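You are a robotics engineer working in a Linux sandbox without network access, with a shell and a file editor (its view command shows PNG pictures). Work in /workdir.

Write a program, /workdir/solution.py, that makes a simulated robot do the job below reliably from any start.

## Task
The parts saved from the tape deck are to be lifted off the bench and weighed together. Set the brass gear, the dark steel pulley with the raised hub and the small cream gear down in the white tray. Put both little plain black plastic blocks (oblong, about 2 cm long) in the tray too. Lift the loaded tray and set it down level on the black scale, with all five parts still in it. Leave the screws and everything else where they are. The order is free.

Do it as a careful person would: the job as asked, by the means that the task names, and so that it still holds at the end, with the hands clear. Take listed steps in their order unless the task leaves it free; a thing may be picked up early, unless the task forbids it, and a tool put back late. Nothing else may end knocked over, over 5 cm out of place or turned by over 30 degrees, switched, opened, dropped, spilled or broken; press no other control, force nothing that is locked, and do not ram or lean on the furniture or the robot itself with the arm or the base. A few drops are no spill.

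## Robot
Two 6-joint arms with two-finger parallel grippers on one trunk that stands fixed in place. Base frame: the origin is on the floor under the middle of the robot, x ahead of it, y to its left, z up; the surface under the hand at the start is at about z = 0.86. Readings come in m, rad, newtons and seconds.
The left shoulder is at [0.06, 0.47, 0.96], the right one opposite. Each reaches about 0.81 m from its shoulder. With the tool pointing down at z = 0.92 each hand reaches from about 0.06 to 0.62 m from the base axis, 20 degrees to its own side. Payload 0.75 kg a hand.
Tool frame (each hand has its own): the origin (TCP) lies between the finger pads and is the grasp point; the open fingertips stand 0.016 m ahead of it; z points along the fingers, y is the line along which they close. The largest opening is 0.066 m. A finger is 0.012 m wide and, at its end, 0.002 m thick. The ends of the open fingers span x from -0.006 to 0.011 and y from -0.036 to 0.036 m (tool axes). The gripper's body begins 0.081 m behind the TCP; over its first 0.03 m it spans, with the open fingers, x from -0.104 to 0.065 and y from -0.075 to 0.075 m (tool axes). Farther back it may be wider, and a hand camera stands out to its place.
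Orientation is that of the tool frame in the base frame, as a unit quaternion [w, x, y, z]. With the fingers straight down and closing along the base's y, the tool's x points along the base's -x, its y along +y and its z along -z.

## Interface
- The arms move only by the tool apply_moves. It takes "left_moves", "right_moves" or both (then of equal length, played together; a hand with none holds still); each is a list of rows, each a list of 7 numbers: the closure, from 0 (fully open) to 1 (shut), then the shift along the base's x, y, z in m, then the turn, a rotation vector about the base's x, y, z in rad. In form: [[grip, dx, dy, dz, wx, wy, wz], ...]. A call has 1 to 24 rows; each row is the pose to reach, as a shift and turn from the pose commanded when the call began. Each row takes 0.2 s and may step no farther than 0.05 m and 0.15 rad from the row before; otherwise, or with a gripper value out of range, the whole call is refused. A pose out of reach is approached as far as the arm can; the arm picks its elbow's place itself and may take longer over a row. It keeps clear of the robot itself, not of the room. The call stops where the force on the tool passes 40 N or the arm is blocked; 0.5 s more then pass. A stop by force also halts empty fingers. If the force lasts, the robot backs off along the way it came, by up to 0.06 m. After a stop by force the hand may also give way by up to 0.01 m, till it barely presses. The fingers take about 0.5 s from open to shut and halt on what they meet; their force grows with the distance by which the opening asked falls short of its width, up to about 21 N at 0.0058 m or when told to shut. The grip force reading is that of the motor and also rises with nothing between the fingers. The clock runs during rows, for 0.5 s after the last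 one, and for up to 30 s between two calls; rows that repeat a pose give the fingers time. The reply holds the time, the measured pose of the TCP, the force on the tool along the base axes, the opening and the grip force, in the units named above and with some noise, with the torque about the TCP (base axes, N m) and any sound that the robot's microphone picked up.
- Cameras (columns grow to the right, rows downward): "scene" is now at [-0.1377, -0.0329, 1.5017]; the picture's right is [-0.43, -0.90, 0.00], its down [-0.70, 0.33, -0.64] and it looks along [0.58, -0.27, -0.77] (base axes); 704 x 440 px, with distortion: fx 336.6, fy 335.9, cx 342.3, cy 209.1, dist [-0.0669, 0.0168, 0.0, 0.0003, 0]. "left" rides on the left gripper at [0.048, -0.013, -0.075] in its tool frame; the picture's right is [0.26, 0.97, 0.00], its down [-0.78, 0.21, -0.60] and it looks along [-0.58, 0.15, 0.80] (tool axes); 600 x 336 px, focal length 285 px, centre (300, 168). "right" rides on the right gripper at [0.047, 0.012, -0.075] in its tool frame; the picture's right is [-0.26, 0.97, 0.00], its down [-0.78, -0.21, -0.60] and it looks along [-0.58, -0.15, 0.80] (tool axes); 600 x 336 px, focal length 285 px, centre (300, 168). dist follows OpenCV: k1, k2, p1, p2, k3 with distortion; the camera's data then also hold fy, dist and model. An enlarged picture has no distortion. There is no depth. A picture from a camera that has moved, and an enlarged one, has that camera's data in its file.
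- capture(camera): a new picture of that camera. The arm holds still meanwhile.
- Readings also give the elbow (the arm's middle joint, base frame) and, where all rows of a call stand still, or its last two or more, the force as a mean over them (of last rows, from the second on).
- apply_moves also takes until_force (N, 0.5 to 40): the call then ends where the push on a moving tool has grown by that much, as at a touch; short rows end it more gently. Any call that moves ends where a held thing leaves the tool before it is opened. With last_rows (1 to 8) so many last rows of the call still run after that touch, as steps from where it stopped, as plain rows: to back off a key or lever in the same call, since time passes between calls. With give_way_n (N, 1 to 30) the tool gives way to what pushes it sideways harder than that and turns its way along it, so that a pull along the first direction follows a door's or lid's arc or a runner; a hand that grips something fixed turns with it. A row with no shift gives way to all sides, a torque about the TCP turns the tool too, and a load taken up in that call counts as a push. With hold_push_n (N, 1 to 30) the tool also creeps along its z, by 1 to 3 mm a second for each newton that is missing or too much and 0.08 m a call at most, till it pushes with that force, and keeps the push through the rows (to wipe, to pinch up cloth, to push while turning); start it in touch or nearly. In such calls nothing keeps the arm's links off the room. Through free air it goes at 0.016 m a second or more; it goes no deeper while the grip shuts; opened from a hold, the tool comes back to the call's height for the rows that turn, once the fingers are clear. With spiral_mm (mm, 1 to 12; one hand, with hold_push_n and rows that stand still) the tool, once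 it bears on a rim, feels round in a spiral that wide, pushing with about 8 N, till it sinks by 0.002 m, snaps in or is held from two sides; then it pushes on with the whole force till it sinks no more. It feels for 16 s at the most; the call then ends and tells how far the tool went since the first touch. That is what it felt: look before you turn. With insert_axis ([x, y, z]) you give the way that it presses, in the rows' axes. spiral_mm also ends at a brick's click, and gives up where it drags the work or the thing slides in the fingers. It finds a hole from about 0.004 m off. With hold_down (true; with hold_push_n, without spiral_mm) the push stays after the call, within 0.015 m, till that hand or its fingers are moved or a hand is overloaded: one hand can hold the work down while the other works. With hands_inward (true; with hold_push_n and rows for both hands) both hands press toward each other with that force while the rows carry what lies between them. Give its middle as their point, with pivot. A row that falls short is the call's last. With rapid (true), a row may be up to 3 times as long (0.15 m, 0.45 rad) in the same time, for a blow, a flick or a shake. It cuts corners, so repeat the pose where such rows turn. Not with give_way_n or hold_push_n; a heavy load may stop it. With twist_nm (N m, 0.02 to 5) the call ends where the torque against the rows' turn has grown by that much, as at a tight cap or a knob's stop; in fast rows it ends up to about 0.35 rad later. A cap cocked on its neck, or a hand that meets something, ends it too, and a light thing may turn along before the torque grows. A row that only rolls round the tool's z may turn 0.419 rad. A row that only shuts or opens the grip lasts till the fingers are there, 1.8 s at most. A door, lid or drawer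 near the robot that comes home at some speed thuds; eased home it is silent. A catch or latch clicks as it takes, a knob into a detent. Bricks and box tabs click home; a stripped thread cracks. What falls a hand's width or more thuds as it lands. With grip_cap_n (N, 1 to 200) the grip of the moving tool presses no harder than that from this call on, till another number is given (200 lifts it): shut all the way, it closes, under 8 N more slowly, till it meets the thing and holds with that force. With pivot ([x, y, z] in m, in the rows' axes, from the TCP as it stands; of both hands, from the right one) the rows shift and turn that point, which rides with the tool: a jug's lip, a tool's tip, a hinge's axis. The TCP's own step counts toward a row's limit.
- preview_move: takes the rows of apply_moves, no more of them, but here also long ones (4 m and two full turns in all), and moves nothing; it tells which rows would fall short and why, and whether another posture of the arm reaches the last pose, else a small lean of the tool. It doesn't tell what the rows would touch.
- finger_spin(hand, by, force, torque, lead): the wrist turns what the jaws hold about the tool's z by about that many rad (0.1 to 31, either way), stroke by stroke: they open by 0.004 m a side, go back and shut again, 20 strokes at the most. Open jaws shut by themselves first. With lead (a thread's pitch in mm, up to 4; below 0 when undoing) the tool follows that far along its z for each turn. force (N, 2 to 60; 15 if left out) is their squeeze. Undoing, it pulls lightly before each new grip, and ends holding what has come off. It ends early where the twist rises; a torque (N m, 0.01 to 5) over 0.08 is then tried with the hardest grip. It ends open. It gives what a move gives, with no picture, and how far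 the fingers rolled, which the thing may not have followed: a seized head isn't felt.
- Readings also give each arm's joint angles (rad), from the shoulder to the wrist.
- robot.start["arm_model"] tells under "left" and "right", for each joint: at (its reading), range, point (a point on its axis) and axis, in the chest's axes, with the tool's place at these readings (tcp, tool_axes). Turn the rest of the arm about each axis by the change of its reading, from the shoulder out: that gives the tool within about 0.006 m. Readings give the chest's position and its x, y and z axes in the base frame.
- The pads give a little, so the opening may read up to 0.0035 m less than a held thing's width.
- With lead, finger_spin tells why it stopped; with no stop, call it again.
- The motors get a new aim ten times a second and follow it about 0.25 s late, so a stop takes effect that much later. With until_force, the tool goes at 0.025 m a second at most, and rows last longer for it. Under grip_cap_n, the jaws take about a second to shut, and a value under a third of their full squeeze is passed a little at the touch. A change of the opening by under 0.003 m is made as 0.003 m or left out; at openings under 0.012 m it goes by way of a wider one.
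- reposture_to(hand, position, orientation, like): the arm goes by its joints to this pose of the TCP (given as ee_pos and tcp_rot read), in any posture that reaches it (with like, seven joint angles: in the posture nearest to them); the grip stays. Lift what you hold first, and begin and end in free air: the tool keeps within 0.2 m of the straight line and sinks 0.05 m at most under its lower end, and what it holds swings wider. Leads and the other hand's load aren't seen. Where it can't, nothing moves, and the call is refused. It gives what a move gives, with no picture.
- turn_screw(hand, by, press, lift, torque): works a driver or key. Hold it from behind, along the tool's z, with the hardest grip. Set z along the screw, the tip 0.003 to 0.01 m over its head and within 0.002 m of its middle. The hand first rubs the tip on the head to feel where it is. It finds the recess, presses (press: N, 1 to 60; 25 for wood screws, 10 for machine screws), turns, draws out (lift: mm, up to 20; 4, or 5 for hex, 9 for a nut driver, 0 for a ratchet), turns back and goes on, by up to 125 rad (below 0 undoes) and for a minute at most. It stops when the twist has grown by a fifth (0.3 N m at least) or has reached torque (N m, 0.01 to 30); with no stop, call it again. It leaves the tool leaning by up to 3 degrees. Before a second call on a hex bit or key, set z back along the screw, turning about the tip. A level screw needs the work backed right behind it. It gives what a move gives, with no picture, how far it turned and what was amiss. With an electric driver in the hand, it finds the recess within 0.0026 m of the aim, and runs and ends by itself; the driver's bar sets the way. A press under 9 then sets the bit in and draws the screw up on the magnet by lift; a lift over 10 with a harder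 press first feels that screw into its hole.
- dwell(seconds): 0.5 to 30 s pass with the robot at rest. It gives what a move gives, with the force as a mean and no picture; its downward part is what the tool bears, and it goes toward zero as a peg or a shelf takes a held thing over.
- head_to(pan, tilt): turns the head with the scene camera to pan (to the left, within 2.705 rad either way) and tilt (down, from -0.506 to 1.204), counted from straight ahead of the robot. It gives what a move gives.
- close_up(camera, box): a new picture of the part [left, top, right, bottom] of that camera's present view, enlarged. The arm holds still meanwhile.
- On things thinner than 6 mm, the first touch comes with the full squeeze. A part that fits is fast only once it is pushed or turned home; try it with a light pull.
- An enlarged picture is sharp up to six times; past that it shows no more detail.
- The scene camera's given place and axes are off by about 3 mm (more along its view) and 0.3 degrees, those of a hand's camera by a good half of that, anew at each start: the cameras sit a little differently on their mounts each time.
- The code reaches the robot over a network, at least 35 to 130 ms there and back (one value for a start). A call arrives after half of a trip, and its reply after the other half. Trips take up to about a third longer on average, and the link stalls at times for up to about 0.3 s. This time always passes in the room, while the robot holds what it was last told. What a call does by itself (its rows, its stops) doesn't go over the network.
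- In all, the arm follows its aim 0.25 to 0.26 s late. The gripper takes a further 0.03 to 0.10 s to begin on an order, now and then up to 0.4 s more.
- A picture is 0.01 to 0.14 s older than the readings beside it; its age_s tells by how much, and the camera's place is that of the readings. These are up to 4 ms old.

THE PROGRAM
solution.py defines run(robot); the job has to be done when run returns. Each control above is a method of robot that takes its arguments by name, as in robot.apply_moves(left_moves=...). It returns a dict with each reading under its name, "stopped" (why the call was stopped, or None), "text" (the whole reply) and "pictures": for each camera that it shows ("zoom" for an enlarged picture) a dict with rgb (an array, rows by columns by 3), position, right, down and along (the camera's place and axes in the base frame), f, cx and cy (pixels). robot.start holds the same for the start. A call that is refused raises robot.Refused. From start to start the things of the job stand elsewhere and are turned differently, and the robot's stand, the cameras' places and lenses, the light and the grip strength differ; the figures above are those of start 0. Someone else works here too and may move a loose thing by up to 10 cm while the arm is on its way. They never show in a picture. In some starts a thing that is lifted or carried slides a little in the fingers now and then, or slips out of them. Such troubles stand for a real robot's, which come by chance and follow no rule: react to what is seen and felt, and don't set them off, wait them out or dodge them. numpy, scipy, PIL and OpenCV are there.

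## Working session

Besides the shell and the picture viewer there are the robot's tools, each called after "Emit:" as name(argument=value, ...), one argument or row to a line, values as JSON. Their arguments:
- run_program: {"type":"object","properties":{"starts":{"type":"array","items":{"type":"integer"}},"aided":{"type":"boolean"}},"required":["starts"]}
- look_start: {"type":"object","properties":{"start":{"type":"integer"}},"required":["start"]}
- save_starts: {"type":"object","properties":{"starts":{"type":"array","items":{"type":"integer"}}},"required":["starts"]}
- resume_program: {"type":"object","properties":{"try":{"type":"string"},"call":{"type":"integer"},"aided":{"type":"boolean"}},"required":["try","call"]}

Start 0 reads:
t: 0.0
left_ee_pos: [0.2686, 0.1091, 1.0618]
left_tcp_rot: [-0.004, 0.0, 1.0, 0.005]
left_contact_force: [-1.3, 0.3, -0.6]
left_moment: [0.02, -0.02, 0.01]
left_finger_gap: 0.066
left_gripper_force: 0.0
left_joint angles: [1.045, 0.208, 0.0, 1.297, 0.002, 1.649, 1.044]
left_elbow: [0.1201, 0.3659, 1.2408]
right_ee_pos: [0.3245, -0.1426, 1.0611]
right_tcp_rot: [-0.005, -0.001, 1.0, -0.006]
right_contact_force: [-0.8, 0.2, 0.1]
right_moment: [0.07, -0.01, 0.04]
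right_finger_gap: 0.066
right_gripper_force: 0.1
right_joint angles: [0.892, 0.223, 0.0, 1.278, 0.0, 1.656, 0.89]
right_elbow: [0.1379, -0.373, 1.2391]
chest position: [0.0001, 0.0001, 0.96]
chest axes: [[1.0, -0.0002, 0.0], [0.0002, 1.0, 0.0], [0.0, 0.0, 1.0]]
head pan, tilt: [-0.443, 0.878]
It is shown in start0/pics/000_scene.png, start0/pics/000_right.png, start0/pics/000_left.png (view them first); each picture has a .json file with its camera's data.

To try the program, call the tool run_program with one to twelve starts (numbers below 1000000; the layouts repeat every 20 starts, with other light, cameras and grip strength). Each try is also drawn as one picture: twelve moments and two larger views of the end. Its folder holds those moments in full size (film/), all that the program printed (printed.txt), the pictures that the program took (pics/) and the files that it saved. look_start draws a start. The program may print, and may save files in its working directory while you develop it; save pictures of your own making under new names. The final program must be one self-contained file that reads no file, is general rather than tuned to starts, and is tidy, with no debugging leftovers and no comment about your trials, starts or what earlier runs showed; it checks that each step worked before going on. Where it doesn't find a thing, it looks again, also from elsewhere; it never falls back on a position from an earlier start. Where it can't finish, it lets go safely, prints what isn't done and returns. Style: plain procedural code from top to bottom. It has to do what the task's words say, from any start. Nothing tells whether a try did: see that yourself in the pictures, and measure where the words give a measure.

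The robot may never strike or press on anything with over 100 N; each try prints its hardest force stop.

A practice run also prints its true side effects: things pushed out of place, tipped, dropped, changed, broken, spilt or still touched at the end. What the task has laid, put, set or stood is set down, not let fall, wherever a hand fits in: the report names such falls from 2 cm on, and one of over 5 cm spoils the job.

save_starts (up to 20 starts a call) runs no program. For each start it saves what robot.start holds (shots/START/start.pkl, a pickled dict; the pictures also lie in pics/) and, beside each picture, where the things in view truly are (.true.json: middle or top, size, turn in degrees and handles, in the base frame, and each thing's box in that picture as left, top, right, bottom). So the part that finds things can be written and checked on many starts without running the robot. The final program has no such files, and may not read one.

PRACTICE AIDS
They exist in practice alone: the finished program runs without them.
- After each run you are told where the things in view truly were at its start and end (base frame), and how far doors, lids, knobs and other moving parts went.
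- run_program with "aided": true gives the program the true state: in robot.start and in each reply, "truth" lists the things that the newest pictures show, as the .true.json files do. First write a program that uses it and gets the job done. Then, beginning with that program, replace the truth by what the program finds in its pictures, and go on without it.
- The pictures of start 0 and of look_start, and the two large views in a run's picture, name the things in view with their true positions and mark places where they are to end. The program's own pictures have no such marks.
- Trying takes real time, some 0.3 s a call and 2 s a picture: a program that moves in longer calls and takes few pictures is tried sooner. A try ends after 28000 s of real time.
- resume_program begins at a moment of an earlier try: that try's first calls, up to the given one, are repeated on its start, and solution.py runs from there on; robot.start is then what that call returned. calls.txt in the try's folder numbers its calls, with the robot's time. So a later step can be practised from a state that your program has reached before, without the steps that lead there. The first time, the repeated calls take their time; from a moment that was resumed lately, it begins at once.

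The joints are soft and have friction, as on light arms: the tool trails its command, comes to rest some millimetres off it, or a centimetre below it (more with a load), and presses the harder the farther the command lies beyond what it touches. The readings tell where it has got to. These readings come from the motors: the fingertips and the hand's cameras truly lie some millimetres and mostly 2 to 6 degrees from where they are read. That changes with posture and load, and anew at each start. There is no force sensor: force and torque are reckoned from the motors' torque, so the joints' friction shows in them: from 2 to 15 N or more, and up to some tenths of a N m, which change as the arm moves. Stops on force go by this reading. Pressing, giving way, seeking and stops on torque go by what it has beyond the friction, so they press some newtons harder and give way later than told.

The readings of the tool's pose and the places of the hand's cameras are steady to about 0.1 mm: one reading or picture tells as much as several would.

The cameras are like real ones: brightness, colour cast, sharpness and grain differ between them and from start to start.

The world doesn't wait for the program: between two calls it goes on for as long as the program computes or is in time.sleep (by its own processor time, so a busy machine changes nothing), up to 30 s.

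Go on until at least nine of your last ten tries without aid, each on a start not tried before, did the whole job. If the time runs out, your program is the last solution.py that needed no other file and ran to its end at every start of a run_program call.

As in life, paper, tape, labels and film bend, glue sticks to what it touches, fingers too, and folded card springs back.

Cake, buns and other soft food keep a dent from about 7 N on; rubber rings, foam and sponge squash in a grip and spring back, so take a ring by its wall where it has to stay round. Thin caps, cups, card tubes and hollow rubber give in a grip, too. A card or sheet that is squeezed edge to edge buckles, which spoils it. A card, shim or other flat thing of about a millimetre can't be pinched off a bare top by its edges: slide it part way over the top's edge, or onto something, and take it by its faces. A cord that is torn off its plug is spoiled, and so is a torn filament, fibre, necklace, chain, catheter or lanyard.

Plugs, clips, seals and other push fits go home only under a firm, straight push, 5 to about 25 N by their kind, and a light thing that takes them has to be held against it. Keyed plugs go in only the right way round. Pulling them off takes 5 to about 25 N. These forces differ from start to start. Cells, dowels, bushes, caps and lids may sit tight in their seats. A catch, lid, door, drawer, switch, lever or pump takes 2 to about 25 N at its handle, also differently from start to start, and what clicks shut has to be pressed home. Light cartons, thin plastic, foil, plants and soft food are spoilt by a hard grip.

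```bash
cd /workdir; ls -laR . | head -50; cat start0/pics/*.json; nproc; python3 -c "import cv2, scipy, numpy; print(cv2.__version__, scipy.__version__, numpy.__version__)"; pip list 2>/dev/null | head -60
```

```text
.:
total 16
drwxr-xr-x  4 agent agent 4096 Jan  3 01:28 .
drwxr-xr-x 22 root  root  4096 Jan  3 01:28 ..
drwxr-xr-x  2 agent agent 4096 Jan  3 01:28 pics
drwxr-xr-x  3 agent agent 4096 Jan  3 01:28 start0

./pics:
total 8
drwxr-xr-x 2 agent agent 4096 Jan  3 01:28 .
drwxr-xr-x 4 agent agent 4096 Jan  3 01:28 ..

./start0:
total 12
drwxr-xr-x 3 agent agent 4096 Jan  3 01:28 .
drwxr-xr-x 4 agent agent 4096 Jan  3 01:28 ..
drwxr-xr-x 2 agent agent 4096 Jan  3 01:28 pics

./start0/pics:
total 996
drwxr-xr-x 2 agent agent   4096 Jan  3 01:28 .
drwxr-xr-x 3 agent agent   4096 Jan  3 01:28 ..
-rw-r--r-- 1 agent agent    197 Jan  1  1970 000_left.json
-rw-r--r-- 1 agent agent 263481 Jan  1  1970 000_left.png
-rw-r--r-- 1 agent agent    200 Jan  1  1970 000_right.json
-rw-r--r-- 1 agent agent 277500 Jan  1  1970 000_right.png
-rw-r--r-- 1 agent agent    275 Jan  1  1970 000_scene.json
-rw-r--r-- 1 agent agent 452627 Jan  1  1970 000_scene.png
{"position": [0.2208, 0.097, 1.1373], "right": [-0.2566, 0.9665, 0.0113], "down": [0.7791, 0.1998, 0.5941], "along": [0.5719, 0.1612, -0.8043], "f": 284.8, "cx": 300.0, "cy": 168.0, "age_s": 0.015}{"position": [0.2786, -0.129, 1.1363], "right": [0.2538, 0.9672, -0.0137], "down": [0.7807, -0.1964, 0.5933], "along": [0.5711, -0.1611, -0.8049], "f": 284.8, "cx": 300.0, "cy": 168.0, "age_s": 0.015}{"position": [-0.1377, -0.0329, 1.5017], "right": [-0.4289, -0.9034, 0.0], "down": [-0.6955, 0.3302, -0.6382], "along": [0.5765, -0.2737, -0.7699], "f": 336.6, "cx": 342.3, "cy": 209.1, "fy": 335.9, "dist": [-0.0669, 0.0168, 0.0, 0.0003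, 0], "model": "radial", "age_s": 0.04}2
4.12.0 1.16.1 2.3.5
```

View /workdir/start0/pics/000_scene.png

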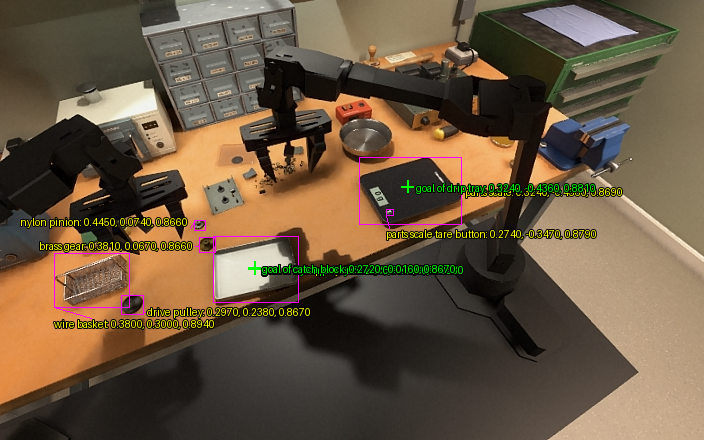

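View /workdir/start0/pics/000_right.png

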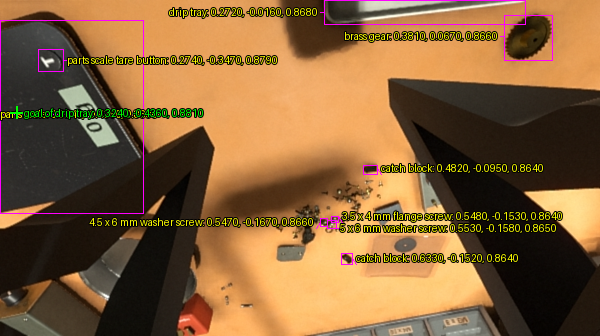

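View /workdir/start0/pics/000_left.png

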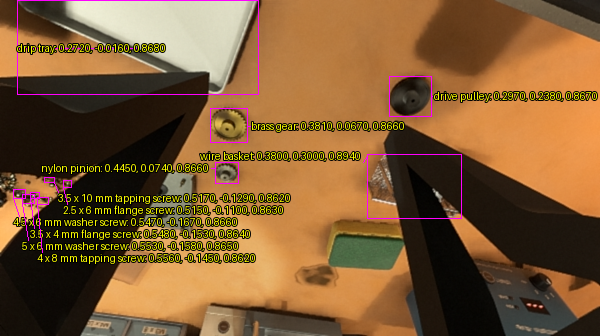

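Emit:
save_starts(
  starts=[0,1,2,3,4,5,6,7,8,9,10,11,12,13,14,15,16,17,18,19],
)

```text
shots/0: start.pkl, pics/000_scene.true.json, pics/000_right.true.json, pics/000_left.true.json
shots/1: start.pkl, pics/000_scene.true.json, pics/000_right.true.json, pics/000_left.true.json
shots/2: start.pkl, pics/000_scene.true.json, pics/000_right.true.json, pics/000_left.true.json
shots/3: start.pkl, pics/000_scene.true.json, pics/000_right.true.json, pics/000_left.true.json
shots/4: start.pkl, pics/000_scene.true.json, pics/000_right.true.json, pics/000_left.true.json
shots/5: start.pkl, pics/000_scene.true.json, pics/000_right.true.json, pics/000_left.true.json
shots/6: start.pkl, pics/000_scene.true.json, pics/000_right.true.json, pics/000_left.true.json
shots/7: start.pkl, pics/000_scene.true.json, pics/000_right.true.json, pics/000_left.true.json
shots/8: start.pkl, pics/000_scene.true.json, pics/000_right.true.json, pics/000_left.true.json
shots/9: start.pkl, pics/000_scene.true.json, pics/000_right.true.json, pics/000_left.true.json
shots/10: start.pkl, pics/000_scene.true.json, pics/000_right.true.json, pics/000_left.true.json
shots/11: start.pkl, pics/000_scene.true.json, pics/000_right.true.json, pics/000_left.true.json
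shots/12: start.pkl, pics/000_scene.true.json, pics/000_right.true.json, pics/000_left.true.json
shots/13: start.pkl, pics/000_scene.true.json, pics/000_right.true.json, pics/000_left.true.json
shots/14: start.pkl, pics/000_scene.true.json, pics/000_right.true.json, pics/000_left.true.json
shots/15: start.pkl, pics/000_scene.true.json, pics/000_right.true.json, pics/000_left.true.json
shots/16: start.pkl, pics/000_scene.true.json, pics/000_right.true.json, pics/000_left.true.json
shots/17: start.pkl, pics/000_scene.true.json, pics/000_right.true.json, pics/000_left.true.json
shots/18: start.pkl, pics/000_scene.true.json, pics/000_right.true.json, pics/000_left.true.json
shots/19: start.pkl, pics/000_scene.true.json, pics/000_right.true.json, pics/000_left.true.json
```

```bash
cd /workdir; ls -R shots/0; cat shots/0/pics/000_scene.true.json; echo; cat shots/0/pics/000_right.true.json; echo; python3 -c "
import pickle
s=pickle.load(open('shots/0/start.pkl','rb'))
for k,v in s.items():
    if k=='pictures':
        for c,p in v.items(): print(c,{a:(b if a!='rgb' else b.shape) for a,b in p.items()})
    else: print(k,repr(v))
"
```

```text
shots/0:
pics
start.pkl

shots/0/pics:
000_left.json
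000_left.png
000_left.true.json
000_right.json
000_right.png
000_right.true.json
000_scene.json
000_scene.png
000_scene.true.json
{"time_s": 0.0, "things": [{"name": "brass gear", "centre": [0.381, 0.067, 0.866], "size": [0.037, 0.037, 0.012], "yaw": -96.0, "tilt": 0, "foot_top_z": [0.86, 0.872], "box": [199, 237, 215, 252]}, {"name": "drip tray", "top": [0.272, -0.016, 0.863], "size": [0.15, 0.1], "yaw": 80.0}, {"name": "drive pulley", "centre": [0.297, 0.238, 0.867], "size": [0.039, 0.039, 0.014], "yaw": -94.0, "tilt": 0, "foot_top_z": [0.86, 0.874], "box": [121, 295, 143, 314]}, {"name": "nylon pinion", "centre": [0.445, 0.074, 0.866], "size": [0.026, 0.026, 0.013], "yaw": -12.0, "tilt": 0, "foot_top_z": [0.86, 0.873], "box": [194, 220, 205, 230]}, {"name": "catch block", "centre": [0.633, -0.152, 0.864], "size": [0.017, 0.009, 0.008], "yaw": 29.0, "tilt": 0, "foot_top_z": [0.86, 0.868]}, {"name": "drip tray", "centre": [0.272, -0.016, 0.868], "size": [0.17, 0.12, 0.016], "yaw": 80.0, "tilt": 0, "foot_top_z": [0.86, 0.876], "box": [213, 236, 298, 302]}, {"name": "catch block", "centre": [0.482, -0.095, 0.864], "size": [0.016, 0.012, 0.008], "yaw": -100.0, "tilt": 0, "foot_top_z": [0.86, 0.868]}, {"name": "parts scale", "centre": [0.324, -0.436, 0.869], "size": [0.17, 0.22, 0.018], "yaw": 176.0, "tilt": 0, "foot_top_z": [0.86, 0.878], "box": [359, 157, 461, 224]}, {"name": "parts scale tare button", "centre": [0.274, -0.347, 0.879], "handles": [[0.274, -0.347, 0.881]], "moves": "slides", "axis": [0.0, 0.0, -1.0], "now": -0.0, "shut_open": [0.0, 0.002], "box": [386, 209, 393, 215]}, {"name": "3.5 x 10 mm tapping screw", "centre": [0.517, -0.129, 0.862], "size": [0.006, 0.006, 0.012], "yaw": 167.0, "tilt": 99, "foot_top_z": [0.858, 0.866]}, {"name": "2.5 x 6 mm flange screw",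 "centre": [0.515, -0.11, 0.863], "size": [0.007, 0.008, 0.009], "yaw": -97.0, "tilt": 115, "foot_top_z": [0.857, 0.868]}, {"name": "wire basket", "centre": [0.38, 0.3, 0.894], "size": [0.115, 0.072, 0.067], "yaw": -90.0, "tilt": 0, "foot_top_z": [0.86, 0.927], "handles": [[0.38, 0.3, 0.924]], "box": [54, 253, 129, 307]}, {"name": "4.5 x 6 mm washer screw", "centre": [0.547, -0.167, 0.866], "size": [0.01, 0.01, 0.011], "yaw": -127.0, "tilt": 59, "foot_top_z": [0.858, 0.873]}, {"name": "3.5 x 4 mm flange screw", "centre": [0.548, -0.153, 0.864], "size": [0.009, 0.009, 0.007], "yaw": -90.0, "tilt": 0, "foot_top_z": [0.86, 0.867]}, {"name": "5 x 6 mm washer screw", "centre": [0.553, -0.158, 0.865], "size": [0.011, 0.011, 0.011], "yaw": -167.0, "tilt": 90, "foot_top_z": [0.86, 0.871]}, {"name": "4 x 8 mm tapping screw", "centre": [0.556, -0.145, 0.862], "size": [0.006, 0.006, 0.011], "yaw": 127.0, "tilt": 102, "foot_top_z": [0.858, 0.866]}]}
{"time_s": 0.0, "things": [{"name": "brass gear", "centre": [0.381, 0.067, 0.866], "size": [0.037, 0.037, 0.012], "yaw": -96.0, "tilt": 0, "foot_top_z": [0.86, 0.872], "box": [504, 15, 552, 60]}, {"name": "drip tray", "top": [0.272, -0.016, 0.863], "size": [0.15, 0.1], "yaw": 80.0}, {"name": "drive pulley", "centre": [0.297, 0.238, 0.867], "size": [0.039, 0.039, 0.014], "yaw": -94.0, "tilt": 0, "foot_top_z": [0.86, 0.874]}, {"name": "nylon pinion", "centre": [0.445, 0.074, 0.866], "size": [0.026, 0.026, 0.013], "yaw": -12.0, "tilt": 0, "foot_top_z": [0.86, 0.873]}, {"name": "catch block", "centre": [0.633, -0.152, 0.864], "size": [0.017, 0.009, 0.008], "yaw": 29.0, "tilt": 0, "foot_top_z": [0.86, 0.868], "box": [341, 253, 352, 264]}, {"name": "drip tray", "centre": [0.272, -0.016, 0.868], "size": [0.17, 0.12, 0.016], "yaw": 80.0, "tilt":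 0, "foot_top_z": [0.86, 0.876], "box": [324, 0, 525, 24]}, {"name": "catch block", "centre": [0.482, -0.095, 0.864], "size": [0.016, 0.012, 0.008], "yaw": -100.0, "tilt": 0, "foot_top_z": [0.86, 0.868], "box": [363, 165, 377, 174]}, {"name": "parts scale", "centre": [0.324, -0.436, 0.869], "size": [0.17, 0.22, 0.018], "yaw": 176.0, "tilt": 0, "foot_top_z": [0.86, 0.878], "box": [0, 20, 143, 213]}, {"name": "parts scale tare button", "centre": [0.274, -0.347, 0.879], "handles": [[0.274, -0.347, 0.881]], "moves": "slides", "axis": [0.0, 0.0, -1.0], "now": -0.0, "shut_open": [0.0, 0.002], "box": [38, 49, 63, 71]}, {"name": "3.5 x 10 mm tapping screw", "centre": [0.517, -0.129, 0.862], "size": [0.006, 0.006, 0.012], "yaw": 167.0, "tilt": 99, "foot_top_z": [0.858, 0.866]}, {"name": "2.5 x 6 mm flange screw", "centre": [0.515, -0.11, 0.863], "size": [0.007, 0.008, 0.009], "yaw": -97.0, "tilt": 115, "foot_top_z": [0.857, 0.868]}, {"name": "wire basket", "centre": [0.38, 0.3, 0.894], "size": [0.115, 0.072, 0.067], "yaw": -90.0, "tilt": 0, "foot_top_z": [0.86, 0.927], "handles": [[0.38, 0.3, 0.924]]}, {"name": "4.5 x 6 mm washer screw", "centre": [0.547, -0.167, 0.866], "size": [0.01, 0.01, 0.011], "yaw": -127.0, "tilt": 59, "foot_top_z": [0.858, 0.873], "box": [320, 218, 327, 226]}, {"name": "3.5 x 4 mm flange screw", "centre": [0.548, -0.153, 0.864], "size": [0.009, 0.009, 0.007], "yaw": -90.0, "tilt": 0, "foot_top_z": [0.86, 0.867], "box": [331, 216, 338, 222]}, {"name": "5 x 6 mm washer screw", "centre": [0.553, -0.158, 0.865], "size": [0.011, 0.011, 0.011], "yaw": -167.0, "tilt": 90, "foot_top_z": [0.86, 0.871], "box": [327, 220, 336, 228]}, {"name": "4 x 8 mm tapping screw", "centre": [0.556, -0.145, 0.862], "size": [0.006, 0.006, 0.011], "yaw": 127.0, "tilt": 102, "foot_top_z":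 [0.858, 0.866]}]}
stopped None
text 't: 0.0\nleft_ee_pos: [0.2686, 0.1091, 1.0618]\nleft_tcp_rot: [-0.004, 0.0, 1.0, 0.005]\nleft_contact_force: [-1.3, 0.3, -0.6]\nleft_moment: [0.02, -0.02, 0.01]\nleft_finger_gap: 0.066\nleft_gripper_force: 0.0\nleft_joint angles: [1.045, 0.208, 0.0, 1.297, 0.002, 1.649, 1.044]\nleft_elbow: [0.1201, 0.3659, 1.2408]\nright_ee_pos: [0.3245, -0.1426, 1.0611]\nright_tcp_rot: [-0.005, -0.001, 1.0, -0.006]\nright_contact_force: [-0.8, 0.2, 0.1]\nright_moment: [0.07, -0.01, 0.04]\nright_finger_gap: 0.066\nright_gripper_force: 0.1\nright_joint angles: [0.892, 0.223, 0.0, 1.278, 0.0, 1.656, 0.89]\nright_elbow: [0.1379, -0.373, 1.2391]\nchest position: [0.0001, 0.0001, 0.96]\nchest axes: [[1.0, -0.0002, 0.0], [0.0002, 1.0, 0.0], [0.0, 0.0, 1.0]]\nhead pan, tilt: [-0.443, 0.878]'
t 0.0
left_ee_pos [0.2686, 0.1091, 1.0618]
left_tcp_rot [-0.004, 0.0, 1.0, 0.005]
left_contact_force [-1.3, 0.3, -0.6]
left_moment [0.02, -0.02, 0.01]
left_finger_gap 0.066
left_gripper_force 0.0
left_joint angles [1.045, 0.208, 0.0, 1.297, 0.002, 1.649, 1.044]
left_elbow [0.1201, 0.3659, 1.2408]
right_ee_pos [0.3245, -0.1426, 1.0611]
right_tcp_rot [-0.005, -0.001, 1.0, -0.006]
right_contact_force [-0.8, 0.2, 0.1]
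right_moment [0.07, -0.01, 0.04]
right_finger_gap 0.066
right_gripper_force 0.1
right_joint angles [0.892, 0.223, 0.0, 1.278, 0.0, 1.656, 0.89]
right_elbow [0.1379, -0.373, 1.2391]
chest position [0.0001, 0.0001, 0.96]
chest axes [[1.0, -0.0002, 0.0], [0.0002, 1.0, 0.0], [0.0, 0.0, 1.0]]
head pan, tilt [-0.443, 0.878]
scene {'position': array([-0.1377, -0.0329,  1.5017]), 'right': array([-0.4289, -0.9034,  0.    ]), 'down': array([-0.6955,  0.3302, -0.6382]), 'along': array([ 0.5765, -0.2737, -0.7699]), 'f': 336.6, 'cx': 342.3, 'cy': 209.1, 'fy': 335.9, 'dist': array([-0.0669,  0.0168,  0.    ,  0.0003,  0.    ]), 'model': 'radial', 'age_s': 0.04, 'rgb': (440, 704, 3)}
right {'position': array([ 0.2786, -0.129 ,  1.1363]), 'right': array([ 0.2538,  0.9672, -0.0137]), 'down': array([ 0.7807, -0.1964,  0.5933]), 'along': array([ 0.5711, -0.1611, -0.8049]), 'f': 284.8, 'cx': 300.0, 'cy': 168.0, 'age_s': 0.015, 'rgb': (336, 600, 3)}
left {'position': array([0.2208, 0.097 , 1.1373]), 'right': array([-0.2566,  0.9665,  0.0113]), 'down': array([0.7791, 0.1998, 0.5941]), 'along': array([ 0.5719,  0.1612, -0.8043]), 'f': 284.8, 'cx': 300.0, 'cy': 168.0, 'age_s': 0.015, 'rgb': (336, 600, 3)}
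arm_model {'left': {'at': [1.04563, 0.207, 0.0, 1.29678, 0.00157, 1.65021, 1.04441], 'range': [[-3.05433, 3.05433], [-1.81514, 1.22173], [0.0, 0.0], [0.03491, 3.10669], [-3.05433, 3.05433], [-1.8326, 2.19911], [-3.05433, 3.05433]], 'point': [[0.06, 0.47, -0.0481], [0.06, 0.47, 0.0], [0.06, 0.47, 0.0], [0.1201, 0.3662, 0.2814], [0.2202, 0.1936, 0.2948], [0.2702, 0.1072, 0.3015], [0.2694, 0.1083, 0.1967]], 'axis': [[0.0, 0.0, -1.0], [0.8653, 0.5013, 0.0], [0.0, 0.0, 0.0], [0.8653, 0.5013, 0.0], [-0.5002, 0.8633, -0.067], [0.8653, 0.5013, -0.0015], [0.0074, -0.0098, 0.9999]], 'slides': [False, False, False, False, False, False, False], 'tcp': [0.2688, 0.1092, 0.1017], 'tool_axes': [[-1.0, 0.0005, 0.0067], [0.0006, 1.0, 0.0098], [-0.0066, 0.0098, -0.9999]]}, 'right': {'at': [0.89151, 0.2227, 0.0, 1.27706, -0.0007, 1.65684, 0.88942], 'range': [[-3.05433, 3.05433], [-1.81514, 1.22173], [0.0, 0.0], [0.03491, 3.10669], [-3.05433, 3.05433], [-1.8326, 2.19911], [-3.05433, 3.05433]], 'point': [[0.06, -0.47, -0.048], [0.06, -0.47, 0.0], [0.06, -0.47, 0.0], [0.1381, -0.3732, 0.2794], [0.2634, -0.218, 0.2936], [0.3261, -0.1404, 0.3007], [0.3252, -0.1417, 0.196]], 'axis': [[0.0, 0.0, 1.0], [-0.778, 0.6282, 0.0], [0.0, 0.0, 0.0], [-0.778, 0.6282, 0.0], [0.6266, 0.7761, 0.0709], [-0.778, 0.6282, -0.0007], [-0.009, -0.0123, -0.9999]], 'slides': [False, False, False, False, False, False, False], 'tcp': [0.3244, -0.1429, 0.101], 'tool_axes': [[-1.0, -0.0012, 0.0082], [-0.0013, 0.9999, -0.0123], [-0.0082, -0.0123, -0.9999]]}}
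```

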